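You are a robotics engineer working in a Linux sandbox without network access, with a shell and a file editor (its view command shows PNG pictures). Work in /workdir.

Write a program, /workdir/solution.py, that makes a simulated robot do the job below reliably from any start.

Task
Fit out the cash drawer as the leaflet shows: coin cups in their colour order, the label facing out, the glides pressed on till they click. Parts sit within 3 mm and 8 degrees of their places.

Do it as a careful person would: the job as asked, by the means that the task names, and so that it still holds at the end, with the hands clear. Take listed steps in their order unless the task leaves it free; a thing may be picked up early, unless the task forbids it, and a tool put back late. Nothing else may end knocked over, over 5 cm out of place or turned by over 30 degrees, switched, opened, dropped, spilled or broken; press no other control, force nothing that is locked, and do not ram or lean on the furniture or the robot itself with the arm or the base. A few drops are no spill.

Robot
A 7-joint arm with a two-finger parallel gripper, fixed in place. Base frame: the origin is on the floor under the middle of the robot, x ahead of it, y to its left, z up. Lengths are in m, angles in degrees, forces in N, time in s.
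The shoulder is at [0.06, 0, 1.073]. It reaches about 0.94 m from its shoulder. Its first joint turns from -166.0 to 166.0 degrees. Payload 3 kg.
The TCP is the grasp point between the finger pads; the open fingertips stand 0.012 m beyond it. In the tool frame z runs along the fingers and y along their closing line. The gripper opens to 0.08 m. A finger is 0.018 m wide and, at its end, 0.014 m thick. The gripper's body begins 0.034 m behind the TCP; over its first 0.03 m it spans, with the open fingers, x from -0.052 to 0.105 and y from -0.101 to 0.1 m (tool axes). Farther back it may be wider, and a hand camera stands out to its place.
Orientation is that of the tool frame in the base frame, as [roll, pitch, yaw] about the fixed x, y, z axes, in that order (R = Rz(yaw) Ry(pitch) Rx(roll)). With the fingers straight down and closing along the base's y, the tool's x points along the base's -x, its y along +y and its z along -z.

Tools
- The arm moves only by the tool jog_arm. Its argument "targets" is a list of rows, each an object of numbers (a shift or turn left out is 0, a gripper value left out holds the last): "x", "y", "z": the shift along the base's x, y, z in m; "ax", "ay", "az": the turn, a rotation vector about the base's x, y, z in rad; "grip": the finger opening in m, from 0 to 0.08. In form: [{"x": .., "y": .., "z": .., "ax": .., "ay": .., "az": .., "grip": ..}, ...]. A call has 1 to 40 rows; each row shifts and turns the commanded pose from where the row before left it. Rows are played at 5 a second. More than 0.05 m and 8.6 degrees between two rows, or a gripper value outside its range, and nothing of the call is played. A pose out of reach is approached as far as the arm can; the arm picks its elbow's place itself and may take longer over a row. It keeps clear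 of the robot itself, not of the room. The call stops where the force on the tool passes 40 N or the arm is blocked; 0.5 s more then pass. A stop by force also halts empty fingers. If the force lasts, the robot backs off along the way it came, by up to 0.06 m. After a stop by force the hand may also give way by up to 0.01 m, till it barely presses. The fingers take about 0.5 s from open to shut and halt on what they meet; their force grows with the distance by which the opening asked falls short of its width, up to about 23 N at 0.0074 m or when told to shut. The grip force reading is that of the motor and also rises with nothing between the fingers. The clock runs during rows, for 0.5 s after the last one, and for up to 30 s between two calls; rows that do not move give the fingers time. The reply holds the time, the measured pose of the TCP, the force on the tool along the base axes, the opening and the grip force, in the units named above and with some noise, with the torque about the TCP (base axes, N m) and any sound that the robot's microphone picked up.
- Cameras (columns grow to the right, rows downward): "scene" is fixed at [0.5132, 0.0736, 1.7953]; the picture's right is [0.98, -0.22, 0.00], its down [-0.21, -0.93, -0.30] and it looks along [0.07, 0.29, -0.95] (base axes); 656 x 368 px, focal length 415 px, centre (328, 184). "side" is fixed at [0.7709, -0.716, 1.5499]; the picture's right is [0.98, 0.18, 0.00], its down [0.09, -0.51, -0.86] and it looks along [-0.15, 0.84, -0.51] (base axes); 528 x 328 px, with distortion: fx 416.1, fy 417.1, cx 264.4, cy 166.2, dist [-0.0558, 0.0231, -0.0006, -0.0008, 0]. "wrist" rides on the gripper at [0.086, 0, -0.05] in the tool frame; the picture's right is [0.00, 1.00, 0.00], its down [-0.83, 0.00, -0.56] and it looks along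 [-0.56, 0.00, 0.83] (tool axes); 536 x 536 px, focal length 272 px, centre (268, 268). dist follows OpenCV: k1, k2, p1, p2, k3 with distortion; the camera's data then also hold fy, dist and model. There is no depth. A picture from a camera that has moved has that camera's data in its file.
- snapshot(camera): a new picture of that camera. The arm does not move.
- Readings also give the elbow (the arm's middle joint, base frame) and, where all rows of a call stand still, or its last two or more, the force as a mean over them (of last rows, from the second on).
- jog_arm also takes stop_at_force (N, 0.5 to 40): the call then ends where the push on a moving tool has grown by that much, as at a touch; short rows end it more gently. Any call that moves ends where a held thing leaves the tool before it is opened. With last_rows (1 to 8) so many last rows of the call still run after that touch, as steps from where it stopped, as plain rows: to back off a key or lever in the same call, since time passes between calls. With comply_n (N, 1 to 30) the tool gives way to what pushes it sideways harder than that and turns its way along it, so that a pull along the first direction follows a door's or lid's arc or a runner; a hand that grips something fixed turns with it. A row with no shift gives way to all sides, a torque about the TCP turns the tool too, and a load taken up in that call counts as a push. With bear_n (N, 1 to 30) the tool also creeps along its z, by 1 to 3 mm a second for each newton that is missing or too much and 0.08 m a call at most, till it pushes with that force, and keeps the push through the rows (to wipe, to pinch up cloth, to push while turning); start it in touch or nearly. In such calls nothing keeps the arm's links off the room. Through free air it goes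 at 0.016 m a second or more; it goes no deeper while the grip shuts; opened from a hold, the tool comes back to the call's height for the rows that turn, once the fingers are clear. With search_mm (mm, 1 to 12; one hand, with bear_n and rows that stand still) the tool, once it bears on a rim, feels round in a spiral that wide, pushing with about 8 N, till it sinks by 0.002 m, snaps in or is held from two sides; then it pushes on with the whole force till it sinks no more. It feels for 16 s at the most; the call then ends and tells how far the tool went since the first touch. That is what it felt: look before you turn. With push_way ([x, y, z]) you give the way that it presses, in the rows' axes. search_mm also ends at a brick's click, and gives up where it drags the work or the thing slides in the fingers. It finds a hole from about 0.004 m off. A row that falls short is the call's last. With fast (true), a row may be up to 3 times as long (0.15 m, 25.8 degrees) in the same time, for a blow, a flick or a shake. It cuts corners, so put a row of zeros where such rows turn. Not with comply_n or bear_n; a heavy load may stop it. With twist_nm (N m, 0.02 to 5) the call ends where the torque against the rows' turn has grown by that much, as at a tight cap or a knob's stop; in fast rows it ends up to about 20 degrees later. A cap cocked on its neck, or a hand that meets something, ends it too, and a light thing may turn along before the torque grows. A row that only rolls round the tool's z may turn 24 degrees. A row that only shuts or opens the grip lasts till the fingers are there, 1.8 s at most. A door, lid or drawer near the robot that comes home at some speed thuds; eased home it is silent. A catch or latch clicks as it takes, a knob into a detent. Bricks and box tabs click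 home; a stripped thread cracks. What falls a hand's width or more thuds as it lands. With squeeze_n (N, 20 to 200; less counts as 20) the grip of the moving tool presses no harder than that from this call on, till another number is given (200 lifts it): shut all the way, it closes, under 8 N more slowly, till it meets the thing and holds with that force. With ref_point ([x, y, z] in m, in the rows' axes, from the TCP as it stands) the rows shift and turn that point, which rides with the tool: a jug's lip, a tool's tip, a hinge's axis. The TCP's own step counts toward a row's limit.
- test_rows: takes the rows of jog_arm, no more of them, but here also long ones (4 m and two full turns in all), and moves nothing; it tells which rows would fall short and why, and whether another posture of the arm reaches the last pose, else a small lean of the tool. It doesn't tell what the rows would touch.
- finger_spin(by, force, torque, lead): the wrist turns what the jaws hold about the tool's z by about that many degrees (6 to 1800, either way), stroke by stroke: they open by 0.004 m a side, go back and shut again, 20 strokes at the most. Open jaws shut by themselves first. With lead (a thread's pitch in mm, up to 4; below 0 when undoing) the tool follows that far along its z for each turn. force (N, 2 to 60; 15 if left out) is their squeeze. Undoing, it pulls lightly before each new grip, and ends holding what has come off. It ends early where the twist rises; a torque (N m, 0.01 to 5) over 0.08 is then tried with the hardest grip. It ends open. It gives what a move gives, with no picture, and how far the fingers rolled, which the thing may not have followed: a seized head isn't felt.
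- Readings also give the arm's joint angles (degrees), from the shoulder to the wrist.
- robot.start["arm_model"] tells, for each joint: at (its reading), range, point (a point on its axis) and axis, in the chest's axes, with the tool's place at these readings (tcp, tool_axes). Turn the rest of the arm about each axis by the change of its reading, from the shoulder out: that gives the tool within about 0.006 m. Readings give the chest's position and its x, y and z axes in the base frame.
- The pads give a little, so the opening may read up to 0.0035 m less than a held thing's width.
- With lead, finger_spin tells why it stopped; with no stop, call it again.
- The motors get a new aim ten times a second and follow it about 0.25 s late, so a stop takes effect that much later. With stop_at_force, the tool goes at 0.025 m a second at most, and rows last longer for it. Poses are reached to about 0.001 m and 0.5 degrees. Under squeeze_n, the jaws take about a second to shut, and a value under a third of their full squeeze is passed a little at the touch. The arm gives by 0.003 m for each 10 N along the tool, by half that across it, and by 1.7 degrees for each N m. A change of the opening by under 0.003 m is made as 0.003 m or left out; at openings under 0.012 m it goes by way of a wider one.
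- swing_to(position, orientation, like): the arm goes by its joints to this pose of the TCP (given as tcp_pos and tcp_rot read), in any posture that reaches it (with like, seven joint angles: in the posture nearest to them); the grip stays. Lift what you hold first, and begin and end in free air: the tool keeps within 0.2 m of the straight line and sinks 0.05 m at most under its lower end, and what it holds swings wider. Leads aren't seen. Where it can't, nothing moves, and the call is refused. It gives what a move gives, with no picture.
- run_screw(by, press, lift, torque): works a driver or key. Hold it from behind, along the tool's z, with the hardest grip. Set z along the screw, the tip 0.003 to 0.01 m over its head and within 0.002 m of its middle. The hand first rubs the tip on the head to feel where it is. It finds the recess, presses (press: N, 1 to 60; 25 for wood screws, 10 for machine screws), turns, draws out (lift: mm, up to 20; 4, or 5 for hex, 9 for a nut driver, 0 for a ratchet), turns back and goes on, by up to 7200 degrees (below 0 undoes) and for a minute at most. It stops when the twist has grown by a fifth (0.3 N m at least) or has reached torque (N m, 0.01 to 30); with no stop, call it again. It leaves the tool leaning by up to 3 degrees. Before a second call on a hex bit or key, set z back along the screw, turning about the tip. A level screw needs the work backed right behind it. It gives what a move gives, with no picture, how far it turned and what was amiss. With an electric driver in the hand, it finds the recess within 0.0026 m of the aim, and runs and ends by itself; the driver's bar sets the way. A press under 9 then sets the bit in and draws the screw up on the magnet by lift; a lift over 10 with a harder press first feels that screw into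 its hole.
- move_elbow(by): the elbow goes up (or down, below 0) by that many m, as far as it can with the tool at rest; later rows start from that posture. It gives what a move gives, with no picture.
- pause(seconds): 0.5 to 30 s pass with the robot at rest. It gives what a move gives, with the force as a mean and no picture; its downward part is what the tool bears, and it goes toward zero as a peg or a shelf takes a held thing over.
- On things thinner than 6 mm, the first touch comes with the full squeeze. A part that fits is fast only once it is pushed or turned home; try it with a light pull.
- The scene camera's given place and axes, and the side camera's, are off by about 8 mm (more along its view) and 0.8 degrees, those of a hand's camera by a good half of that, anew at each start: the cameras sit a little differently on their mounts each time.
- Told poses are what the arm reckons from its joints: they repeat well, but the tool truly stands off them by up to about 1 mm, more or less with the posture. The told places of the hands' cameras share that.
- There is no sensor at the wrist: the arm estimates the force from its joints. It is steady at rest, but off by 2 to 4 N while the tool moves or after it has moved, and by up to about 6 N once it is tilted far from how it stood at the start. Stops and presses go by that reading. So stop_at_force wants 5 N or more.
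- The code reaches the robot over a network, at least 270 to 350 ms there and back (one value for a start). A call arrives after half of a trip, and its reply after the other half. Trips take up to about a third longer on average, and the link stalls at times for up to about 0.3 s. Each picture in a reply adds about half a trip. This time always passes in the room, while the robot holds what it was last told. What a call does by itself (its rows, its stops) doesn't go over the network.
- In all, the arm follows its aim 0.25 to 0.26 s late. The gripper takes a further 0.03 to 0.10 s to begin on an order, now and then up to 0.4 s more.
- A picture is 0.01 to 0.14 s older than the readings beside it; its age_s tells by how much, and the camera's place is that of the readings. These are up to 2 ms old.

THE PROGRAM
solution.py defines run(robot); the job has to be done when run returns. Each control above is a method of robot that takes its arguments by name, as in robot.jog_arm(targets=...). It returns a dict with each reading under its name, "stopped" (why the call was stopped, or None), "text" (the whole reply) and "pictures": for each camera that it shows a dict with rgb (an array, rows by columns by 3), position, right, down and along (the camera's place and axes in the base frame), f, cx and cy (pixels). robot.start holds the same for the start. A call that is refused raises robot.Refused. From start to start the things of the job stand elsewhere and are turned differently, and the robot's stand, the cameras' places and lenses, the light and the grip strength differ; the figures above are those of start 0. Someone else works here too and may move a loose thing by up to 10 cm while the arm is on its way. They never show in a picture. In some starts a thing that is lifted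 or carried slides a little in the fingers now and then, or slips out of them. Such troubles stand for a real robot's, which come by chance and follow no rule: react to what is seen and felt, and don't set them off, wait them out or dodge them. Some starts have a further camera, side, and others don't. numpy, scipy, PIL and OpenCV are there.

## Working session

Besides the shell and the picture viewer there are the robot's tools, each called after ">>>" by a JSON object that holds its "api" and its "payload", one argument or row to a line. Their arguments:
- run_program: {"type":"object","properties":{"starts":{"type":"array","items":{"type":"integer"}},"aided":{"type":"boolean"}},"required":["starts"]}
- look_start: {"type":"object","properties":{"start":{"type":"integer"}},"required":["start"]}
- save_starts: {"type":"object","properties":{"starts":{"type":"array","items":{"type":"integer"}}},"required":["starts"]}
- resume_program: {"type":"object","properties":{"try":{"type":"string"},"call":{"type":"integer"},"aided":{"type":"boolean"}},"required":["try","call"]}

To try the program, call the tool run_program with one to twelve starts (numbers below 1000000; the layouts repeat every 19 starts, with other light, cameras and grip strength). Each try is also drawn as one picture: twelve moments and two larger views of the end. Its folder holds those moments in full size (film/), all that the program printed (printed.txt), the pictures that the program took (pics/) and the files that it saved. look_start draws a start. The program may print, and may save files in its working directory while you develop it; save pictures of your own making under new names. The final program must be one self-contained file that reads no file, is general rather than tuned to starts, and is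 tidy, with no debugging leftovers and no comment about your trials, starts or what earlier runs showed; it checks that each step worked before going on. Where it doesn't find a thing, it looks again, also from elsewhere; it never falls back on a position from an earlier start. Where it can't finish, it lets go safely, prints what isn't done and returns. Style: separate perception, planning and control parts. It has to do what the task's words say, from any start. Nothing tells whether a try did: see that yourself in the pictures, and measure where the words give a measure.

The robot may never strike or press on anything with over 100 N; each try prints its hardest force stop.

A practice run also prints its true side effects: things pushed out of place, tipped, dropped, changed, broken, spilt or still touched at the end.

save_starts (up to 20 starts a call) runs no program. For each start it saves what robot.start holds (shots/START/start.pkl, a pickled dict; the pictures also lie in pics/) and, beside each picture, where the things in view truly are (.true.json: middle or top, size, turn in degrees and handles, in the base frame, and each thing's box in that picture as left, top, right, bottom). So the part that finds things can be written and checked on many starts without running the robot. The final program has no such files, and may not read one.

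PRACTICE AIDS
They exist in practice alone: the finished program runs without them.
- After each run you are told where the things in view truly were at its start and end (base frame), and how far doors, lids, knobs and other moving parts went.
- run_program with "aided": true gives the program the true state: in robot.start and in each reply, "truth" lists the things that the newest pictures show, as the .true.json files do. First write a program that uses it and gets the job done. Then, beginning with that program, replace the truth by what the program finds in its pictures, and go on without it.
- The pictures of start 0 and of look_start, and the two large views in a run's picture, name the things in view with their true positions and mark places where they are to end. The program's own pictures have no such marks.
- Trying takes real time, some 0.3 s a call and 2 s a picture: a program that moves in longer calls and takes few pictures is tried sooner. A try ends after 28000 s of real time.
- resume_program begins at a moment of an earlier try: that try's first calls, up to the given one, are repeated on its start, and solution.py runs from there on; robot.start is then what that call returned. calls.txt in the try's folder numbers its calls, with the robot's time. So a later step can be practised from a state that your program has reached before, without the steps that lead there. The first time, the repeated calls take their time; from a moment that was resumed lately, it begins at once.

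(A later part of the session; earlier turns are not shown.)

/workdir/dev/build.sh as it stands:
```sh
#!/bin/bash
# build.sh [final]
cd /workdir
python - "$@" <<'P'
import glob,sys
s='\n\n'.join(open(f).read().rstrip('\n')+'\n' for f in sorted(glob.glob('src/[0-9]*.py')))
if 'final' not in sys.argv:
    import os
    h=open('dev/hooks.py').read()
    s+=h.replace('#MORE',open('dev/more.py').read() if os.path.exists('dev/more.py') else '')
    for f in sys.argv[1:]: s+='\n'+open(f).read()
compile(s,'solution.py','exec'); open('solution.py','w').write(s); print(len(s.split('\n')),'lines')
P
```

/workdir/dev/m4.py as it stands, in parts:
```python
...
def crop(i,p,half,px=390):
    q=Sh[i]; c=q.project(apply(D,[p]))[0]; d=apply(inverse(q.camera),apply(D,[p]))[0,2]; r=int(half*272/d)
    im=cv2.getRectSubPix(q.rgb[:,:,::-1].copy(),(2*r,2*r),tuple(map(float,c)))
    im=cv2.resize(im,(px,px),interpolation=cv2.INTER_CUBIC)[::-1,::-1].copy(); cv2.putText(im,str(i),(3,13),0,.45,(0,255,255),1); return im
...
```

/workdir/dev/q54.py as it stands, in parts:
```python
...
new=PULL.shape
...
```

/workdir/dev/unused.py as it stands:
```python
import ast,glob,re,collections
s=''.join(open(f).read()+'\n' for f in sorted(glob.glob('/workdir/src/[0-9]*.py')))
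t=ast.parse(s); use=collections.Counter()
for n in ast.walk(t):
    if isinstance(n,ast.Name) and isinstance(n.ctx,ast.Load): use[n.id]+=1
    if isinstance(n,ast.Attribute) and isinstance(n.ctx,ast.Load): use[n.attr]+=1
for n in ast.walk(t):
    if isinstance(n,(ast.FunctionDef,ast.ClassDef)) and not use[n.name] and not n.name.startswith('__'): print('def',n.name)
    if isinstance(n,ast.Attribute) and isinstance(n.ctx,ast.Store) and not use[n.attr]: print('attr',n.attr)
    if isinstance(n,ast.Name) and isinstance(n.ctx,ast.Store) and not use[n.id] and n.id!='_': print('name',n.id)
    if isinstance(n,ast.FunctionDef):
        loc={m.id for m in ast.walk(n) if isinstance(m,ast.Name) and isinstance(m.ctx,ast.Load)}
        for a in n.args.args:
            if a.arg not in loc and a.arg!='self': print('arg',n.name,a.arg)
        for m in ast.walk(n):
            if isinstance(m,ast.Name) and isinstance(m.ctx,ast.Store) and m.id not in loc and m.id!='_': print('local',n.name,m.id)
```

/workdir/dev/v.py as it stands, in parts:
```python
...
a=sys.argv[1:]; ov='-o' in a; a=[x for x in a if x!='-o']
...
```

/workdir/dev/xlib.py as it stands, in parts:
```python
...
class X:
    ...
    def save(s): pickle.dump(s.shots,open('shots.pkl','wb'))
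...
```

```bash
cd /workdir && cat src/47_fallen.py src/48_plates.py src/50_bench.py
```

```text
# ----------------------------------------------------------------------------
# Perception: parts that have fallen, and may lie any way up
# ----------------------------------------------------------------------------

def backdrop(grey):
    """The picture without the bright spots that are no longer than a glide."""
    ends = (22.5 + circle(22, 0)[:, :2]).astype(int)
    lines = [cv2.line(np.zeros((45, 45), np.uint8), a, b, 1) for a, b in zip(ends, ends[12:])]
    return np.max([cv2.morphologyEx(grey, cv2.MORPH_OPEN, line) for line in lines], 0)


def paint_map(picture, paint, white, known):
    """From -1 to 1: how surely each pixel has a colour; 0 where one of the known things may lend it."""
    smooth = cv2.GaussianBlur(picture.rgb.astype(np.float32), (0, 0), 0.7) / white
    share = np.mean([painted(smooth, paint, strictness) for strictness in (1.0, 1.1, 1.2)], 0)
    if paint == "white":
        share *= smooth.min(2) > 1.1 * backdrop(smooth.min(2))
    share = cv2.morphologyEx(share.astype(np.float32), cv2.MORPH_OPEN, np.ones((4, 4)))
    rows, columns = np.nonzero(share)
    rays, lent = picture.rays(np.c_[columns, rows]), np.zeros(len(rows), bool)
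    for shape, T in known:
        lent |= shape.hides(seen_from(T, picture.eye + 1000 * rays), seen_from(T, picture.eye), 2.0)
    share[rows[lent], columns[lent]] = 0.5
    if paint == "brass":
        share[(share < 0.5) & painted(smooth, "black")] = 0.5
    return 2 * share - 1


def traces(pictures, maps, frame, region, others):
    """Points of a region at which all pictures that could show the colour do, and two at least; the clearest first."""
    points = apply(frame, grid(np.arange(*region[:2], 3), np.arange(*region[2:], 3), np.arange(4, 76, 3)))
    hits = np.array([map_coordinates(m, p.project(points).T[::-1], order=0) for p, m in zip(pictures, maps)])
    points, hits = points[(hits > 0).sum(0) > 1], hits[:, (hits > 0).sum(0) > 1]
    hits *= [picture.shows(points, others) for picture in pictures]
    points, found = points[((hits > 0).sum(0) > 1) & (hits > -0.5).all(0)], []
    while len(points):
        crowd = cKDTree(points).query_ball_point(points, 12, return_length=True)
        if crowd.max() < 10:
            break
        found.append(points[np.linalg.norm(points - points[crowd.argmax()], axis=1) < 25].mean(0))
        points = points[np.linalg.norm(points - found[-1], axis=1) > 35]
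    return found


def attitudes(kind):
    """Turns about a kind's middle, spread evenly over all the ways that it can lie."""
    return [upright(0, 0, 0, yaw) @ pose(turn=(0, tip, 0)) @ upright(0, 0, 0, spin) @ pose(-kind.middle)
            for tip in range(0, 181, 18 if kind.period else 90)
            for yaw in np.linspace(0, 360, max(1, round(20 * math.sin(math.radians(tip)))), endpoint=False)
            for spin in range(0, kind.period or 1, 18)]


def lay_on_colour(pictures, maps, kind, seed, others):
    """Poses near the seed, ranked by how well a kind's main body covers its colour and nothing else."""
    half, shifts = 70, grid(*[span(15, 2.5)] * 3)
    views, found = [], []
    for picture, values in zip(pictures, maps):
        centre = picture.project(seed).round()
        pixels = centre + grid(span(half, 1), span(half, 1))
        rays = unit(picture.rays(pixels))
        shown = picture.shows(picture.eye + rays * (np.linalg.norm(seed - picture.eye) - 6), others)
        patch = map_coordinates(values, pixels.T[::-1], order=0)
        patch = np.where(shown, patch, np.maximum(patch, 0)).reshape(2 * half + 1, -1).T.astype(np.float32)
        steps_aside = np.clip(picture.project(seed + shifts) - centre, -25, 25).round().astype(int) + 25
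        views.append((picture, centre, patch, steps_aside))
    for turn in attitudes(kind):
        body, cover = apply(shifted(turn, seed), kind.shape.corners[0]), 0
        for picture, centre, patch, steps_aside in views:
            stencil = np.zeros((2 * half - 49, 2 * half - 49), np.float32)
            corners = (picture.project(body) - centre + half - 25).round().astype(np.int32)
            cv2.fillConvexPoly(stencil, cv2.convexHull(corners), 1)
            cover = cover + cv2.matchTemplate(patch, stencil, cv2.TM_CCORR)[steps_aside[:, 1], steps_aside[:, 0]]
        found.append((cover.max(), shifted(turn, seed + shifts[cover.argmax()])))
    return [T for _, T in sorted(found, key=lambda item: -item[0])]


def find_lying(pictures, maps, kind, seed, others):
    """The pose and the fit of a part that lies anyhow near the seed."""
    jitter = np.random.default_rng(0).normal(size=(250, 6)) * np.repeat([1.3, 6.0], 3)
    jitter = np.array([about(kind.middle, six) for six in jitter])

    def shaken(T):
        scores = sum(Sighting(picture, kind.shape, T, others).scores(T @ jitter, 1.6) for picture in pictures)
        return scores.max(), T @ jitter[scores.argmax()]

    def refined(T, lean):
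        return settle(pictures, kind.shape, T, (3, 3, 3, lean, lean, 8), others, (6, 6, 4, 4, 2.5, 2), kind.middle)

    guesses = sorted(map(shaken, lay_on_colour(pictures, maps, kind, seed, others)[:200]), key=lambda item: -item[0])
    T, fit = max((refined(T, 8) for _, T in guesses[:24]), key=lambda found: found[1].merit)
    if kind is GLIDE and bore_is_on_top(pictures, T, others):
        return T @ about(kind.middle, (0, 0, 0, 180, 0, 0)), fit
    standing = refined(levelled(T, kind.middle), 0)
    return standing if tilt_of(T) < 30 and standing[1].support > fit.support - 0.06 else (T, fit)
# ----------------------------------------------------------------------------
# Perception: fallen plates, by the straight edges that are new in a picture
#
# A pair is a picture and an earlier one from the same viewpoint.
# ----------------------------------------------------------------------------

def new_edges(pair, points, runs):
    """From 0 to 1: how much more clearly than before edges pass through points in these directions."""
    def contrast(picture):
        pixels = picture.project(points)
        normals = normal_of(picture.project(points + 0.1 * runs) - pixels)
        return picture.contrast(pixels, normals, 0, 1.3), picture.inside(pixels)

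    (now, inside), (before, _) = map(contrast, pair)
    return np.maximum(now - before, 0) * inside


def strange_segments(picture, table, known):
    """The straight lines of a picture that do not run on known things."""
    segments = cv2.createLineSegmentDetector().detect(picture.rgb[..., 0].copy())[0].reshape(-1, 2, 2)
    behind = picture.on_level(np.array([(3, 1), (2, 2), (1, 3)]) @ segments / 4, table).reshape(-1, 3)
    covered = np.any([shape.hides(seen_from(T, behind), seen_from(T, picture.eye), 2.5) for shape, T in known], axis=0)
    return segments[~covered.reshape(-1, 3).all(1)]


def straight_edges(pairs, table, known, shortest, longest):
    """The ends of new straight edges over the table, none too steep, each with the pairs that show it best."""
    heights, edges = table + grid(*[np.arange(0, 100, 2)] * 2)[..., None], []
    for pair in pairs:
        for segment in strange_segments(pair[0], table, known):
            ends = pair[0].on_level(segment, heights)
            lengths, runs = np.linalg.norm(ends[:, 1] - ends[:, 0], axis=1), unit(ends[:, 1] - ends[:, 0])
            keep = (lengths > shortest) & (lengths < longest) & (abs(runs[:, 2]) < 0.5)
            points, runs = np.linspace(ends[keep, 0], ends[keep, 1], 10, axis=1), runs[keep, None]
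            long_enough = keep.any() and np.linalg.norm(segment[1] - segment[0]) > 0.7 * shortest
            if long_enough and new_edges(pair, points[:1], runs[:1]).mean() > 0.2:
                scores, ends = np.array([new_edges(other, points, runs).mean(1) for other in pairs]), ends[keep]
                first = scores.sum(0).argmax()
                second = (scores.sum(0) * (abs(ends - ends[first])[..., 2].mean(1) > 10)).argmax()
                edges += [(*ends[i], [pairs[j] for j in np.argsort(-scores[:, i])[:4]])
                          for i in (first, second) if np.sort(scores[:, i])[-2] > 0.15]
    return edges


def plate_outline(kind, poses):
    """For each pose of a plate: points on its four sides, the sides' directions there, and points on its face."""
    length, _, height = kind.size
    along, turns = span(0.45, 0.1), np.swapaxes(poses[:, :3, :3], 1, 2)
    sides = np.vstack([grid([0], (-0.5, 0.5), along)[:, (2, 0, 1)], grid((-0.5, 0.5), [0], along)])
    face = grid(along, [0], span(0.4, 0.4))
    sides, face = ((kind.middle + points * (length, 0, height)) @ turns + poses[:, None, :3, 3]
                   for points in (sides, face))
    return sides, np.repeat([X, Z], 2 * len(along), 0) @ turns, face


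def lay_on_edge(kind, a, b, pairs, in_the_open):
    """How well a plate shows that has the edge from a to b in one of its long sides, and its likeliest pose."""
    along, slides = unit(b - a), span((kind.size[0] - np.linalg.norm(b - a)) / 2 + 4, 2)
    frame, aside = pose((a + b) / 2), unit(np.cross(Z, along))
    frame[:3, :3] = np.c_[along, aside, np.cross(along, aside)]
    poses = np.array([[frame @ pose(turn=(roll, 0, 0))] * len(slides) for roll in range(0, 360, 4)])
    poses[..., :3, 3] += slides[:, None] * along
    poses = poses.reshape(-1, 4, 4)
    points, runs, _ = plate_outline(kind, poses)
    keep, scores = in_the_open(points).mean(1) > 0.74, np.zeros(len(poses))
    if keep.any():
        edges = sum(new_edges(pair, points[keep], runs[keep]) for pair in pairs)
        scores[keep] = np.sqrt(edges.reshape(keep.sum(), 4, -1).mean(2)).mean(1)
    return scores.max(), poses[scores.argmax()]


def plate_merit(pairs, kind, T, others, white):
    """From 0 to 1: how clearly a plate's four sides are new edges, with grey between them."""
    (points,), (runs,), (face,) = plate_outline(kind, T[None])
    facing = [pair for pair in pairs if abs(unit(pair[0].eye - face.mean(0)) @ T[:3, 1]) > 0.2] or pairs
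    shown = np.reshape([pair[0].shows(points, others) for pair in facing], (len(facing), 4, -1))
    edges = shown * np.reshape([new_edges(pair, points, runs) for pair in facing], shown.shape)
    colours = surface_colours([pair[0] for pair in facing], np.eye(4), face, others) / white
    grey = painted(colours, "grey").mean() if len(colours) > 20 else 0
    return grey * np.sqrt((edges.sum((0, 2)) + 0.2) / (shown.sum((0, 2)) + 4)).mean() ** 2


def right_way_round(pictures, kind, T, before, others):
    """Of the four poses with this outline the one that the plate's marks suit, else the one nearest to before."""
    def merit(U):
        seen = [Sighting(picture, kind.marks, U, others) for picture in pictures]
        marked = sum((view.scores(U[None], 0.7)[0] - 0.15) * len(view.points) / len(kind.marks.points) for view in seen)
        return marked + 0.04 * (U[:3, 0] @ before[:3, 0] + U[:3, 2] @ before[:3, 2])

    return max((T @ about(kind.middle, (0, 0, 0, *turn)) for turn in (0 * X, *180 * np.eye(3))), key=merit)
# ----------------------------------------------------------------------------
# Perception: the parts on the bench and in the hand
# ----------------------------------------------------------------------------

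@dataclasses.dataclass(eq=False)
class Part:
    kind: Kind
    pose: np.ndarray
    colour: str = None
    handled: bool = False
    fitted: bool = False
    astray: bool = False       # a plate that was found out of its slot
    home: np.ndarray = None    # where it can be put back

    @property
    def fallen(self):
        return self.astray or tilt_of(self.pose) > 3 + 3 * self.kind.sag

    @property
    def stance(self):
        """The pose that a grip on it refers to."""
        return self.pose if self.fallen else levelled(self.pose, self.kind.grip)


class Bench:
    """What is known of the drawer, the parts and the hand camera."""

    def __init__(self, picture):
        self.lens = inverse(picture.tool) @ picture.told
        self.mount, self.white = np.eye(4), np.ones(3)
        self.drawer = None
        self.parts = []
        self.misses = []      # parts that were given up where they seemed to be
        self.blocked = []     # tool poses at which a grip failed
        self.mirages = []     # patches of colour that were no part
        self.upset = set()    # kinds of which a part may have fallen

    @property
    def table(self):
        """The height of the table top."""
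        return self.drawer[2, 3]

    def local(self, points):
        """The points in the drawer's frame."""
        return seen_from(self.drawer, points)

    def things(self, but=None):
        """(shape, pose) of the drawer, the leaflet and the parts, in that order."""
        parts = [(part.kind.shape, part.pose) for part in self.parts if part is not but]
        return [(DRAWER, self.drawer), (LEAFLET, self.drawer), *parts]

    def solids(self, but=None):
        """The corners, in the drawer's frame, of the solids of the drawer and the parts."""
        return [apply(inverse(self.drawer) @ T, corners) for shape, T in self.things(but) if shape is not LEAFLET
                for corners in shape.corners]

    def spare(self, kind, colour=None):
        """The known parts of a kind that are not fitted yet."""
        return [p for p in self.parts if p.kind is kind and not p.fitted and colour in (None, p.colour)]

    def missing(self, kind):
        """How many parts of a kind are not accounted for."""
        return len(kind.places) - sum(p.kind is kind for p in self.parts)

    def in_drawer(self, part):
        return (abs(self.local(part.pose[:3, 3])[:2]) < (165, 135)).all()

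    def doubt(self, part):
        """Forgets a part, and notes that it gave trouble where it seemed to be."""
        if part.handled:
            self.upset.add(part.kind)
        self.misses.append(part)
        self.parts.remove(part)

    def lost(self, kind):
        """The parts of a kind that were lost sight of after they had been handled."""
        return [part for part in self.misses if part.kind is kind and part.handled]

    def troubles(self, part):
        """How often a part like this has been given up at this place."""
        return sum(p.kind is part.kind and p.fallen == part.fallen and np.linalg.norm((p.pose - part.pose)[:3, 3]) < 8
                   for p in self.misses)

    def balance(self, picture):
        """Takes the drawer's grey as white."""
        grey = np.median(surface_colours([picture], self.drawer, grid(span(60, 10), [-111], [RIM])), 0)
        self.white = grey / grey.mean()

    def search(self, kind, pictures, region):
        """Adds the standing parts of a kind that are in a region of the drawer's frame and not known yet."""
        yaws = np.arange(0, 180 if kind.is_plate else kind.period or 1, 1.0 if kind.is_long else 4.0)
        prior = (3, 3, 3, kind.sag / 3, 0, 4 * bool(kind.period))
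        apart, others, found = (200, 10) if kind.is_long else (14, 14), self.things(), []
        for evidence, T in sweep(pictures, kind.shape, self.drawer, region, kind.levels, yaws, 2.0, 1.3,
                                 self.missing(kind) + 4, others, apart):
            if evidence < (0.09 if kind.paints else 0.11) * len(pictures):
                break
            starts = [T @ about(kind.grip, (*aside, kind.sag, 0, 0)) for aside in (0 * X, *circle(3, 0, 4))]
            T, fit = max((settle(pictures, kind.shape, start, prior, others, pivot=kind.grip) for start in starts),
                         key=lambda settled: settled[1].merit)
            part = Part(kind, self.squared(kind, T, pictures))
            if self.troubles(part) < 3:
                found.append((fit.support + 0.3 * evidence - 0.05 * self.troubles(part), part, fit))
        for _, part, fit in sorted(found, key=lambda candidate: -candidate[0]):
            if self.missing(kind) and self.believable(part, pictures, fit):
                self.parts.append(part)

    def forget_moved(self, pictures):
        """Forgets the loose parts that the pictures should show and don't."""
        for part in [p for p in self.parts if not p.fitted and p.kind.is_loose]:
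            others = self.things(part)
            if all(picture.shows(apply(part.pose, part.kind.corners), others).mean() > 0.7 for picture in pictures):
                _, fit = settle(pictures, part.kind.shape, part.pose, (1, 1, 0.5, 0, 0, 1), others)
                if not self.believable(part, pictures, fit, part):
                    self.parts.remove(part)

    def paint_maps(self, pictures, paint):
        alike = {"brass": ("brass", "yellow"), "white": ("white", None)}.get(paint, ("brass", paint))
        known = [(LEAFLET, self.drawer)] + [(p.kind.shape, p.pose) for p in self.parts if p.colour in alike]
        return [paint_map(picture, paint, self.white, known) for picture in pictures]

    def traces(self, kind, pictures, region):
        """(colour, point) wherever a region shows a colour that a missing part of the kind has; new ones first."""
        def letdowns(trace):
            return sum(other is kind and np.linalg.norm(point - trace[1]) < 20 for other, point in self.mirages)

        paints = [paint for paint in kind.paints if kind is not CUP or all(p.colour != paint for p in self.parts)]
        found = [(paint, point) for paint in paints
                 for point in traces(pictures, self.paint_maps(pictures, paint), self.drawer, region, self.things())]
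        return [trace for trace in sorted(found, key=letdowns) if letdowns(trace) < 3][:4]

    def identify(self, kind, pictures, paint, trace):
        """Adds the part of a kind that lies at a trace; tells whether there is one."""
        maps, (x, y, _) = self.paint_maps(pictures, paint), self.local(trace)
        seeds = traces(pictures, maps, self.drawer, (x - 50, x + 50, y - 50, y + 50), self.things())
        for seed in sorted(seeds, key=lambda point: np.linalg.norm(point - trace))[:1]:
            T, fit = find_lying(pictures, maps, kind, seed, self.things())
            part = Part(kind, T, paint)
            if not part.fallen:
                part.pose = self.grounded(kind, T)
            clear = fit.support > 0.75 and fit.count > 75 or kind is WEIGHT and fit.support > 0.67 and fit.count > 280
            if clear and self.rests(part) and self.believable(part, pictures, fit):
                self.parts.append(part)
                return True
        self.mirages.append((kind, trace))
        return False

    def search_plates(self, kind, pairs):
        """Adds a plate that is new in these pairs of pictures, lying anyhow or standing in a slot or guide."""
        pictures, others = [pair[0] for pair in pairs], [*self.things(), (GROUND, self.drawer)]
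        ground = cv2.erode(height_map([*self.solids(), *GROUND.corners], 0), np.ones((5, 5)))

        def in_the_open(points):
            local = self.local(points)
            return (local[..., 2] > ground[cells(local)] - 4) & (local[..., 1] < 135 + 200 * (abs(local[..., 0]) > 220))

        edges = straight_edges(pairs, self.table, self.things()[1:], 12 + 0.15 * kind.size[0], kind.size[0] + 6)
        tried, found = [], []
        for score, T in sorted((lay_on_edge(kind, *edge, in_the_open) for edge in edges), key=lambda guess: -guess[0]):
            middle = apply(T, kind.middle)
            if len(tried) < 15 and score > 0 and all(np.linalg.norm(middle - other) > 3 for other in tried):
                tried.append(middle)
                T, _ = settle(pictures, kind.sheet, T, (2, 2, 2, 3, 1, 1), others, pivot=kind.middle)
                part = Part(kind, T, astray=True)
                if self.lies_free(part):
                    found.append((plate_merit(pairs, kind, T, others, self.white) - 0.03 * self.troubles(part), part))
        merit, part = max(found, key=lambda candidate: candidate[0], default=(0, None))
        for region in (kind.store, TRAY):
            if merit < 0.26 and self.missing(kind):
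                self.search(kind, pictures, region)
        if merit > 0.18 and self.missing(kind):
            lost = self.lost(kind)[-1]
            part.pose, part.home = right_way_round(pictures, kind, part.pose, lost.pose, others), lost.home
            self.parts.append(part)

    def lies_free(self, part):
        """Whether a plate rests on something, and neither cuts through a thing nor is one with a known plate."""
        face = plate_outline(part.kind, part.pose[None])[2][0]
        room = [min(shape.distance(seen_from(T, [point])) for shape, T in self.things()) for point in face]
        return np.median(room) > 2.5 and min(room) > -6 and self.rests(part)

    def rests(self, part):
        """Whether a part has something under it."""
        points = apply(part.pose, part.kind.samples)
        return points[:, 2].min() < self.table + max(LOOSE) + 4 or any(
            shape.distance(seen_from(T, points - 2 * Z)) < 2 for shape, T in self.things() if shape is not LEAFLET)

    def grounded(self, kind, T):
        """Stands a part on a known level if it is near one."""
        rise = min((self.table + level - T[2, 3] for level in kind.levels), key=abs)
        return shifted(T, rise * Z) if abs(rise) < 2.5 and not kind.sag else T

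    def squared(self, kind, T, pictures):
        """Tells a part's front from its back, and finds a divider's ends."""
        T, about_face = self.grounded(kind, T), upright(0, 0, 0, 180)
        if kind.is_plate and abs(wrap(yaw_of(T) - yaw_of(self.drawer @ kind.places[0]))) > 90:
            T = T @ about_face
        if kind is LABEL and print_on(pictures, T @ about_face) > max(0.06, 2 * print_on(pictures, T)):
            T = T @ about_face
        if kind is LOCK:
            T = self.barrel_first(pictures, T, self.things())
        if kind.is_long:
            poses = np.array([T @ pose(along * X) for along in span(30, 0.5)])
            T = poses[sum(Sighting(p, kind.shape, T, self.things()).scores(poses, 0.8) for p in pictures).argmax()]
        return T

    def barrel_first(self, pictures, T, others):
        """A lock's pose, turned about if its barrel shows on the other side."""
        turned = T @ upright(0, 0, 0, 180)
        as_thought, behind = (barrel_tint(pictures, way, others, self.white) for way in (T, turned))
        return turned if behind < as_thought - 0.08 else T

    def believable(self, part, pictures, fit, known=None):
        """Whether a fit shows a part of that kind where nothing else is; notes its colour."""
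        kind, others = part.kind, self.things(known)
        middle = apply(part.pose, [kind.middle])
        found_again = self.troubles(part) if known and not kind.is_loose else 0
        needed = 0.68 if kind is GLIDE and kind in self.upset else 0.55 - 0.08 * found_again
        if fit.support < needed or fit.count < 20:
            return False
        if any(shape.distance(seen_from(T, middle)) < 3 for shape, T in others[known is not None:]):
            return False
        if kind is GLIDE and (bore_is_on_top(pictures, part.pose, others) or not all(
                outshines_ground(picture, middle[0]) for picture in pictures if picture.shows(middle, others)[0])):
            return False
        colour = paint_of(pictures, kind, part.pose, others, self.white) if kind.paints else None
        if known and fit.support > 0.75:
            colour = colour or known.colour
        if kind.paints and (colour is None or part.colour not in (None, colour)):
            return False
        part.colour = colour
        return True

    def refit(self, part, picture):
        """Measures a part again from near; tells whether it is still there."""
        kind, others = part.kind, self.things(part)
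        loose = kind.is_loose
        prior = (*[2.0 if loose else 0.7] * 2, 0.4, kind.sag / 3, 0, (2.0 if loose else 0.5) * bool(kind.period))
        guesses = [part.pose]
        if loose:
            near, yaws = (-24, 24, -24, 24), span(24, 3) if kind.period else [0]
            guesses += [T for _, T in sweep([picture], kind.shape, part.pose, near, [0], yaws, 1.5, 2.0, 2, others)]
        T, fit = max((settle([picture], kind.shape, T, prior, others, (6, 4, 2.5, 2), kind.grip) for T in guesses),
                     key=lambda found: found[1].merit)
        if not self.believable(dataclasses.replace(part, pose=T), [picture], fit, part):
            return False
        if kind.is_plate:
            poses = np.array([T @ pose(along * X) for along in span(5, 0.1)])
            scores = Sighting(picture, plate_ends(*kind.size[::2]), T, others).scores(poses, 0.8)
            T = poses[scores.argmax()]
        part.pose = self.barrel_first([picture], T, others) if kind is LOCK else T
        return True

    def in_hand(self, part, picture, held):
        """The part's pose in the tool frame, from what it was before; it may have slid down and turned since."""
        kind = part.kind
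        marks = plate_corners(*kind.size[::2]) if kind.is_plate else kind.shape
        turns = span(30, 1.5) if kind is WEIGHT else np.zeros(1)
        overlap = FINGERTIP - apply(held, kind.size[2] * Z)[2]
        most = 0.0
        for slide in np.arange(-1, max(overlap, 1), 0.5):
            T = shifted(picture.tool @ held, -slide * Z)
            poses = np.array([T @ upright(0, 0, 0, turn) for turn in turns])
            scores = Sighting(picture, marks, T).scores(poses, 1.0) + 0.04 * (slide <= 1) + 0.04 * (abs(turns) < 2)
            if scores.max() > most:
                most, guess = scores.max(), inverse(picture.tool) @ poses[scores.argmax()] if slide > 1.5 else held

        def placement(x):
            return [picture.tool @ offset(x) @ guess]

        prior = (0.1, 0.15, 0.1) if kind.is_plate else (0.6, 0.15, 1.0)
        fit = fit_edges([(picture, kind.shape, ())], placement, (*prior, *kind.sway), reaches=(6, 4, 2.5, 2))
        return offset(fit.x) @ guess if fit.support > 0.4 else held

    def drawer_in(self, picture):
        """The drawer's pose as this very picture shows it, which cancels the arm's and the camera's errors."""
        T, fit = sight_drawer(picture, self.drawer, VIEW_ERROR, self.things()[2:])
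        if fit.support < 0.7 and self.track_drawer(picture, fit.support + 0.2):
            T, fit = sight_drawer(picture, self.drawer, VIEW_ERROR, self.things()[2:])
        return T if fit.support > 0.4 else self.drawer

    def track_drawer(self, picture, least):
        """Tells whether the drawer has been pushed aside, and if so, follows it with what stands in it."""
        others = self.things()[2:]
        for _, T in sweep([picture], DRAWER, self.drawer, (-20, 20, -20, 20), [0], span(6, 1), 2, 2.0, 3, others):
            T, fit = settle([picture], DRAWER, T, (3, 3, 0, 0, 0, 1), others)
            if fit.support > max(least, 0.6) and fit.count > 100:
                for part in filter(self.in_drawer, self.parts):
                    part.pose = T @ inverse(self.drawer) @ part.pose
                self.drawer = T
                return True
        return False
```

```bash
cd /workdir && rm -rf dev/src_042 && cp -r src dev/src_042 && dev/build.sh final && python dev/unused.py; grep -n "open(\|truth\|pickle\|print(" solution.py; awk 'length>120' solution.py | wc -l; md5sum solution.py; cp solution.py dev/final_042.py; df -h /workdir | tail -1
```

```text
2426 lines
1186:    keep, scores = in_the_open(points).mean(1) > 0.74, np.zeros(len(poses))
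1366:        def in_the_open(points):
2422:        print(f"Stopped: {trouble}.")
2425:    print(f"Not fitted: {job.undone()}." if job.undone() else "The drawer is fitted out.")
0
0bf1e337ab0f908974de5be879e80618  solution.py
/dev/vda        252G  5.2G   76G   7% /
```

>>> {"api": "run_program", "payload": {
  "starts": [108,109,110,111,112,113]
}}

```text
start 108: the program ran to its end; ended at 1005 s after 471 calls; force stops 0; side effects: none; picture: runs/042_start108/film.png
truly, at the start (base frame, m): long divider middle [0.2, 0.655, 0.767], turned 45.0 degrees; cross divider middle [0.284, 0.569, 0.767], turned 45.0 degrees; cross divider middle [0.255, 0.598, 0.767], turned 45.0 degrees; cross divider middle [0.227, 0.626, 0.767], turned 45.0 degrees; yellow coin cup middle [0.616, 0.282, 0.775], turned -91.0 degrees; note weight middle [0.564, 0.118, 0.77], turned -9.0 degrees; red coin cup middle [0.518, 0.182, 0.775], turned 50.0 degrees; note weight middle [0.64, 0.149, 0.77], turned 40.0 degrees; green coin cup middle [0.677, 0.327, 0.775], turned -45.0 degrees; note weight middle [0.694, 0.222, 0.77], turned 38.0 degrees; blue coin cup middle [0.574, 0.223, 0.775], turned -45.0 degrees; note weight middle [0.757, 0.232, 0.77], turned -135.0 degrees; drawer lock middle [0.41, 0.241, 0.767], turned -45.0 degrees; drawer pull middle [0.331, 0.316, 0.759], turned -45.0 degrees; cash label middle [0.257, 0.398, 0.764], turned -45.0 degrees; drawer glide middle [0.16, 0.491, 0.764], turned 32.0 degrees
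truly, at the end (base frame, m): long divider middle [0.439, 0.425, 0.768], turned 135.0 degrees; cross divider middle [0.421, 0.509, 0.768], turned 45.0 degrees; cross divider middle [0.472, 0.459, 0.768], turned 45.0 degrees; cross divider middle [0.524, 0.408, 0.768], turned 45.0 degrees; yellow coin cup middle [0.344, 0.482, 0.769], turned -45.0 degrees; note weight middle [0.432, 0.571, 0.764], turned -45.0 degrees; red coin cup middle [0.395, 0.432, 0.769], turned 135.0 degrees; note weight middle [0.483, 0.52, 0.764], turned -45.0 degrees; green coin cup middle [0.446, 0.381, 0.769], turned -45.0 degrees; note weight middle [0.534, 0.469, 0.764], turned -45.0 degrees; blue coin cup middle [0.497, 0.33, 0.769], turned -45.0 degrees; note weight middle [0.585, 0.418, 0.764], turned -45.0 degrees; drawer lock middle [0.456, 0.315, 0.785], turned -45.0 degrees; drawer pull middle [0.372, 0.357, 0.772], turned -45.0 degrees; cash label middle [0.32, 0.436, 0.778], turned -45.0 degrees; drawer glide middle [0.419, 0.624, 0.799], turned 12.0 degrees
The drawer is fitted out.

start 109: the program ran to its end; ended at 1085 s after 532 calls; force stops 0; side effects: none; picture: runs/042_start109/film.png
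truly, at the start (base frame, m): long divider middle [0.235, 0.549, 0.767], turned 45.0 degrees; cross divider middle [0.319, 0.463, 0.767], turned 45.0 degrees; cross divider middle [0.291, 0.491, 0.767], turned 45.0 degrees; cross divider middle [0.262, 0.52, 0.767], turned 45.0 degrees; yellow coin cup middle [0.648, 0.175, 0.775], turned -44.0 degrees; note weight middle [0.63, -0.007, 0.77], turned 46.0 degrees; red coin cup middle [0.545, 0.059, 0.775], turned -77.0 degrees; note weight middle [0.666, 0.04, 0.77], turned -141.0 degrees; green coin cup middle [0.704, 0.21, 0.775], turned -47.0 degrees; note weight middle [0.72, 0.088, 0.77], turned 55.0 degrees; blue coin cup middle [0.599, 0.12, 0.775], turned -48.0 degrees; note weight middle [0.796, 0.134, 0.77], turned 15.0 degrees; drawer lock middle [0.446, 0.135, 0.767], turned -45.0 degrees; drawer pull middle [0.366, 0.21, 0.759], turned -45.0 degrees; cash label middle [0.292, 0.292, 0.764], turned -45.0 degrees; drawer glide middle [0.203, 0.561, 0.764], turned -56.0 degrees
truly, at the end (base frame, m): long divider middle [0.475, 0.319, 0.768], turned -45.0 degrees; cross divider middle [0.457, 0.404, 0.768], turned 45.0 degrees; cross divider middle [0.508, 0.353, 0.768], turned 45.0 degrees; cross divider middle [0.559, 0.302, 0.768], turned 45.0 degrees; yellow coin cup middle [0.379, 0.376, 0.769], turned -45.0 degrees; note weight middle [0.468, 0.465, 0.764], turned -45.0 degrees; red coin cup middle [0.43, 0.326, 0.769], turned -45.0 degrees; note weight middle [0.519, 0.414, 0.764], turned -45.0 degrees; green coin cup middle [0.481, 0.274, 0.769], turned -45.0 degrees; note weight middle [0.569, 0.363, 0.764], turned -45.0 degrees; blue coin cup middle [0.532, 0.224, 0.769], turned -45.0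 degrees; note weight middle [0.62, 0.312, 0.764], turned -46.0 degrees; drawer lock middle [0.491, 0.208, 0.785], turned -45.0 degrees; drawer pull middle [0.408, 0.251, 0.772], turned -45.0 degrees; cash label middle [0.356, 0.33, 0.778], turned -45.0 degrees; drawer glide middle [0.674, 0.299, 0.799], turned -96.0 degrees
The drawer is fitted out.

start 110: the program ran to its end; ended at 1062 s after 503 calls; force stops 0; side effects: none; picture: runs/042_start110/film.png
truly, at the start (base frame, m): long divider middle [0.377, 0.62, 0.767], turned 45.0 degrees; cross divider middle [0.46, 0.534, 0.767], turned 45.0 degrees; cross divider middle [0.432, 0.562, 0.767], turned 45.0 degrees; cross divider middle [0.404, 0.59, 0.767], turned 45.0 degrees; yellow coin cup middle [0.799, 0.244, 0.775], turned -49.0 degrees; note weight middle [0.769, 0.068, 0.77], turned 53.0 degrees; red coin cup middle [0.699, 0.136, 0.775], turned -45.0 degrees; note weight middle [0.821, 0.118, 0.77], turned 45.0 degrees; green coin cup middle [0.854, 0.291, 0.775], turned -45.0 degrees; note weight middle [0.888, 0.156, 0.77], turned 170.0 degrees; blue coin cup middle [0.747, 0.195, 0.775], turned -36.0 degrees; note weight middle [0.925, 0.221, 0.77], turned 45.0 degrees; drawer lock middle [0.587, 0.205, 0.767], turned -45.0 degrees; drawer pull middle [0.507, 0.28, 0.759], turned -45.0 degrees; cash label middle [0.433, 0.363, 0.764], turned -45.0 degrees; drawer glide middle [0.339, 0.481, 0.764], turned -140.0 degrees
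truly, at the end (base frame, m): long divider middle [0.616, 0.39, 0.768], turned -45.0 degrees; cross divider middle [0.598, 0.474, 0.768], turned 45.0 degrees; cross divider middle [0.649, 0.423, 0.768], turned 45.0 degrees; cross divider middle [0.701, 0.372, 0.768], turned 45.0 degrees; yellow coin cup middle [0.521, 0.447, 0.769], turned -45.0 degrees; note weight middle [0.609, 0.536, 0.764], turned -45.0 degrees; red coin cup middle [0.572, 0.397, 0.769], turned -45.0 degrees; note weight middle [0.66, 0.485, 0.764], turned -45.0 degrees; green coin cup middle [0.623, 0.345, 0.769], turned -45.0 degrees; note weight middle [0.71, 0.434, 0.764], turned -46.0 degrees; blue coin cup middle [0.673, 0.294, 0.769], turned -45.0 degrees; note weight middle [0.761, 0.383, 0.764], turned -45.0 degrees; drawer lock middle [0.632, 0.279, 0.785], turned -45.0 degrees; drawer pull middle [0.549, 0.322, 0.772], turned -45.0 degrees; cash label middle [0.496, 0.401, 0.778], turned -45.0 degrees; drawer glide middle [0.596, 0.589, 0.799], turned -150.0 degrees
The drawer is fitted out.

start 111: the program ran to its end; ended at 952 s after 468 calls; force stops 0; side effects: none; picture: runs/042_start111/film.png
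truly, at the start (base frame, m): long divider middle [0.271, 0.585, 0.767], turned 45.0 degrees; cross divider middle [0.354, 0.499, 0.767], turned 45.0 degrees; cross divider middle [0.326, 0.527, 0.767], turned 45.0 degrees; cross divider middle [0.298, 0.555, 0.767], turned 45.0 degrees; yellow coin cup middle [0.703, 0.202, 0.775], turned -42.0 degrees; note weight middle [0.655, 0.032, 0.77], turned 114.0 degrees; red coin cup middle [0.606, 0.096, 0.775], turned -36.0 degrees; note weight middle [0.727, 0.101, 0.77], turned 46.0 degrees; green coin cup middle [0.748, 0.256, 0.775], turned -45.0 degrees; note weight middle [0.77, 0.141, 0.77], turned 45.0 degrees; blue coin cup middle [0.648, 0.162, 0.775], turned -51.0 degrees; note weight middle [0.801, 0.181, 0.77], turned 47.0 degrees; drawer lock middle [0.481, 0.17, 0.767], turned -45.0 degrees; drawer pull middle [0.401, 0.245, 0.759], turned -45.0 degrees; cash label middle [0.327, 0.327, 0.764], turned -45.0 degrees; drawer glide middle [0.243, 0.408, 0.764], turned 94.0 degrees
truly, at the end (base frame, m): long divider middle [0.51, 0.355, 0.768], turned -45.0 degrees; cross divider middle [0.493, 0.439, 0.768], turned 45.0 degrees; cross divider middle [0.543, 0.388, 0.768], turned 45.0 degrees; cross divider middle [0.595, 0.337, 0.768], turned 45.0 degrees; yellow coin cup middle [0.414, 0.412, 0.769], turned -45.0 degrees; note weight middle [0.504, 0.5, 0.764], turned -45.0 degrees; red coin cup middle [0.466, 0.362, 0.769], turned -45.0 degrees; note weight middle [0.554, 0.449, 0.764], turned -45.0 degrees; green coin cup middle [0.516, 0.311, 0.769], turned -45.0 degrees; note weight middle [0.604, 0.399, 0.764], turned -45.0 degrees; blue coin cup middle [0.567, 0.259, 0.769], turned -45.0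 degrees; note weight middle [0.656, 0.348, 0.764], turned -45.0 degrees; drawer lock middle [0.526, 0.244, 0.785], turned -45.0 degrees; drawer pull middle [0.443, 0.287, 0.772], turned -45.0 degrees; cash label middle [0.39, 0.366, 0.778], turned -45.0 degrees; drawer glide middle [0.49, 0.554, 0.799], turned 83.0 degrees
The drawer is fitted out.

start 112: the program ran to its end; ended at 950 s after 466 calls; force stops 0; side effects: none; picture: runs/042_start112/film.png
truly, at the start (base frame, m): long divider middle [0.271, 0.585, 0.767], turned 45.0 degrees; cross divider middle [0.354, 0.499, 0.767], turned 45.0 degrees; cross divider middle [0.326, 0.527, 0.767], turned 45.0 degrees; cross divider middle [0.298, 0.555, 0.767], turned 45.0 degrees; yellow coin cup middle [0.696, 0.216, 0.775], turned -43.0 degrees; note weight middle [0.678, 0.051, 0.77], turned 44.0 degrees; red coin cup middle [0.59, 0.105, 0.775], turned -43.0 degrees; note weight middle [0.715, 0.082, 0.77], turned 45.0 degrees; green coin cup middle [0.748, 0.256, 0.775], turned -45.0 degrees; note weight middle [0.77, 0.121, 0.77], turned -171.0 degrees; blue coin cup middle [0.65, 0.166, 0.775], turned -30.0 degrees; note weight middle [0.815, 0.193, 0.77], turned 42.0 degrees; drawer lock middle [0.481, 0.17, 0.767], turned -45.0 degrees; drawer pull middle [0.401, 0.245, 0.759], turned -45.0 degrees; cash label middle [0.327, 0.327, 0.764], turned -45.0 degrees; drawer glide middle [0.264, 0.639, 0.764], turned 84.0 degrees
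truly, at the end (base frame, m): long divider middle [0.51, 0.355, 0.768], turned -45.0 degrees; cross divider middle [0.493, 0.439, 0.768], turned 45.0 degrees; cross divider middle [0.544, 0.388, 0.768], turned 45.0 degrees; cross divider middle [0.595, 0.337, 0.768], turned 45.0 degrees; yellow coin cup middle [0.415, 0.412, 0.769], turned -45.0 degrees; note weight middle [0.503, 0.501, 0.764], turned -45.0 degrees; red coin cup middle [0.466, 0.361, 0.769], turned -45.0 degrees; note weight middle [0.554, 0.449, 0.764], turned -45.0 degrees; green coin cup middle [0.516, 0.309, 0.769], turned -45.0 degrees; note weight middle [0.605, 0.398, 0.764], turned -45.0 degrees; blue coin cup middle [0.568, 0.259, 0.769], turned -45.0 degrees; note weight middle [0.655, 0.348, 0.764], turned -45.0 degrees; drawer lock middle [0.526, 0.244, 0.785], turned -46.0 degrees; drawer pull middle [0.443, 0.287, 0.772], turned -45.0 degrees; cash label middle [0.391, 0.365, 0.778], turned -45.0 degrees; drawer glide middle [0.379, 0.443, 0.799], turned 66.0 degrees
The drawer is fitted out.

start 113: the program ran to its end; ended at 948 s after 471 calls; force stops 0; side effects: none; picture: runs/042_start113/film.png
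truly, at the start (base frame, m): long divider middle [0.306, 0.549, 0.767], turned 45.0 degrees; cross divider middle [0.39, 0.463, 0.767], turned 45.0 degrees; cross divider middle [0.361, 0.491, 0.767], turned 45.0 degrees; cross divider middle [0.333, 0.52, 0.767], turned 45.0 degrees; yellow coin cup middle [0.729, 0.176, 0.775], turned -40.0 degrees; note weight middle [0.691, -0.004, 0.77], turned 43.0 degrees; red coin cup middle [0.629, 0.074, 0.775], turned -39.0 degrees; note weight middle [0.752, 0.059, 0.77], turned 38.0 degrees; green coin cup middle [0.777, 0.219, 0.775], turned -41.0 degrees; note weight middle [0.791, 0.101, 0.77], turned 41.0 degrees; blue coin cup middle [0.685, 0.126, 0.775], turned -50.0 degrees; note weight middle [0.837, 0.139, 0.77], turned 28.0 degrees; drawer lock middle [0.516, 0.135, 0.767], turned -45.0 degrees; drawer pull middle [0.437, 0.21, 0.759], turned -45.0 degrees; cash label middle [0.363, 0.292, 0.764], turned -45.0 degrees; drawer glide middle [0.195, 0.5, 0.764], turned -69.0 degrees
truly, at the end (base frame, m): long divider middle [0.545, 0.319, 0.768], turned -45.0 degrees; cross divider middle [0.528, 0.403, 0.768], turned 45.0 degrees; cross divider middle [0.579, 0.352, 0.768], turned 45.0 degrees; cross divider middle [0.63, 0.302, 0.768], turned 45.0 degrees; yellow coin cup middle [0.45, 0.377, 0.769], turned -45.0 degrees; note weight middle [0.538, 0.465, 0.764], turned -45.0 degrees; red coin cup middle [0.501, 0.325, 0.769], turned -45.0 degrees; note weight middle [0.589, 0.414, 0.764], turned -45.0 degrees; green coin cup middle [0.552, 0.275, 0.769], turned -45.0 degrees; note weight middle [0.64, 0.363, 0.764], turned -45.0 degrees; blue coin cup middle [0.602, 0.224, 0.769], turned -45.0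 degrees; note weight middle [0.691, 0.312, 0.764], turned -45.0 degrees; drawer lock middle [0.562, 0.208, 0.785], turned -44.0 degrees; drawer pull middle [0.478, 0.251, 0.772], turned -45.0 degrees; cash label middle [0.425, 0.33, 0.778], turned -45.0 degrees; drawer glide middle [0.526, 0.518, 0.799], turned -99.0 degrees
The drawer is fitted out.
```

```bash
cd /workdir && ls runs/042_start109 runs/042_start109/film | head -40; ls runs/042_start109/pics | tail -3; head -5 runs/042_start109/calls.txt; cat runs/042_start109/printed.txt | head
```

```text
runs/042_start109:
calls.txt
film
film.png
pics
printed.txt
solution.py

runs/042_start109/film:
00_0s.png
01_48s.png
02_104s.png
03_156s.png
04_197s.png
05_270s.png
06_336s.png
07_464s.png
08_579s.png
09_806s.png
10_949s.png
11_1085s.png
561_wrist.png
571_wrist.json
571_wrist.png
1 1.2 s pause
2 1.4 s snapshot
3 2.9 s pause
4 3.2 s snapshot
5 4.6 s pause
The drawer is fitted out.
```

View /workdir/runs/042_start109/film.png

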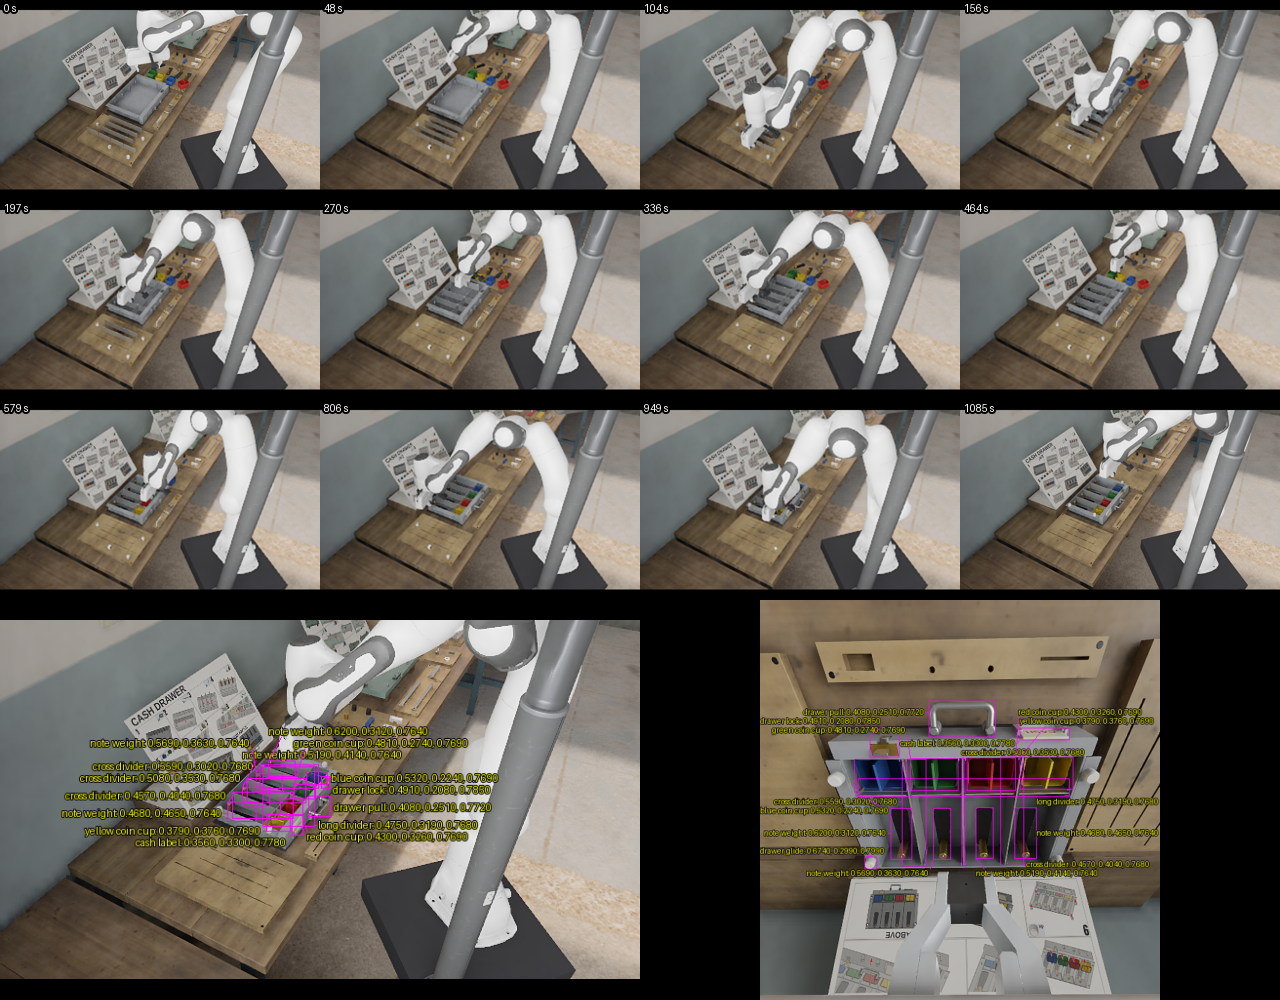

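```bash
cd /workdir && python -c "
from PIL import Image
print(Image.open('runs/042_start109/film.png').size, Image.open('runs/042_start109/film/11_1085s.png').size)"; awk '{print $4}' runs/042_start109/calls.txt | sort | uniq -c; grep -v "jog_arm$\|pause$\|snapshot$" runs/042_start109/calls.txt | head -20
```

```text
(1280, 1000) (640, 400)
    382 jog_arm
      1 move_elbow
     75 pause
     74 snapshot
410 828.8 s move_elbow
```

```bash
cd /workdir && cat > dev/ends.py <<'E'
import sys,glob
from PIL import Image, ImageDraw
runs=sorted(glob.glob(f'runs/{sys.argv[1]}_start*'))
W,H=600,450
out=Image.new('RGB',(3*W,((len(runs)+2)//3)*H))
for i,r in enumerate(runs):
    im=Image.open(r+'/film.png').crop((800,680,1120,920)).resize((W,H),Image.LANCZOS)
    ImageDraw.Draw(im).text((4,4),r,fill='white')
    out.paste(im,((i%3)*W,(i//3)*H))
out.save('view/a.png')
E
python dev/ends.py 042; for r in runs/042_start*; do echo $r $(ls $r/pics/*wrist.png | wc -l); done; cat dev/v.py | head -30
```

```text
runs/042_start108 60
runs/042_start109 73
runs/042_start110 64
runs/042_start111 60
runs/042_start112 60
runs/042_start113 60
from lib import *
# v.py run cols size idx[:x0,y0,x1,y1]...  (-o overlay of the model as it stood at the next picture)
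a=sys.argv[1:]; ov='-o' in a; a=[x for x in a if x!='-o']
R,P=load_run(a[0]); ims=[]
for f in a[3:]:
    crop=None
    if ':' in f: f,c=f.split(':'); crop=tuple(int(x) for x in c.split(','))
    i=int(f); p=P[i]; items=[]
    if ov:
        items=p.d.get('overlay') 
        items=[(DRAWER if n=='drawer' else KIND[n].shape,T) for n,T in items] if items else [(DRAWER,R['drawer'])]
    ims.append(draw(p,items,scale=int(a[2]),crop=crop or (0,0,*p.size),flip=p.tool is not None,label=i))
mont(ims,int(a[1]))
```

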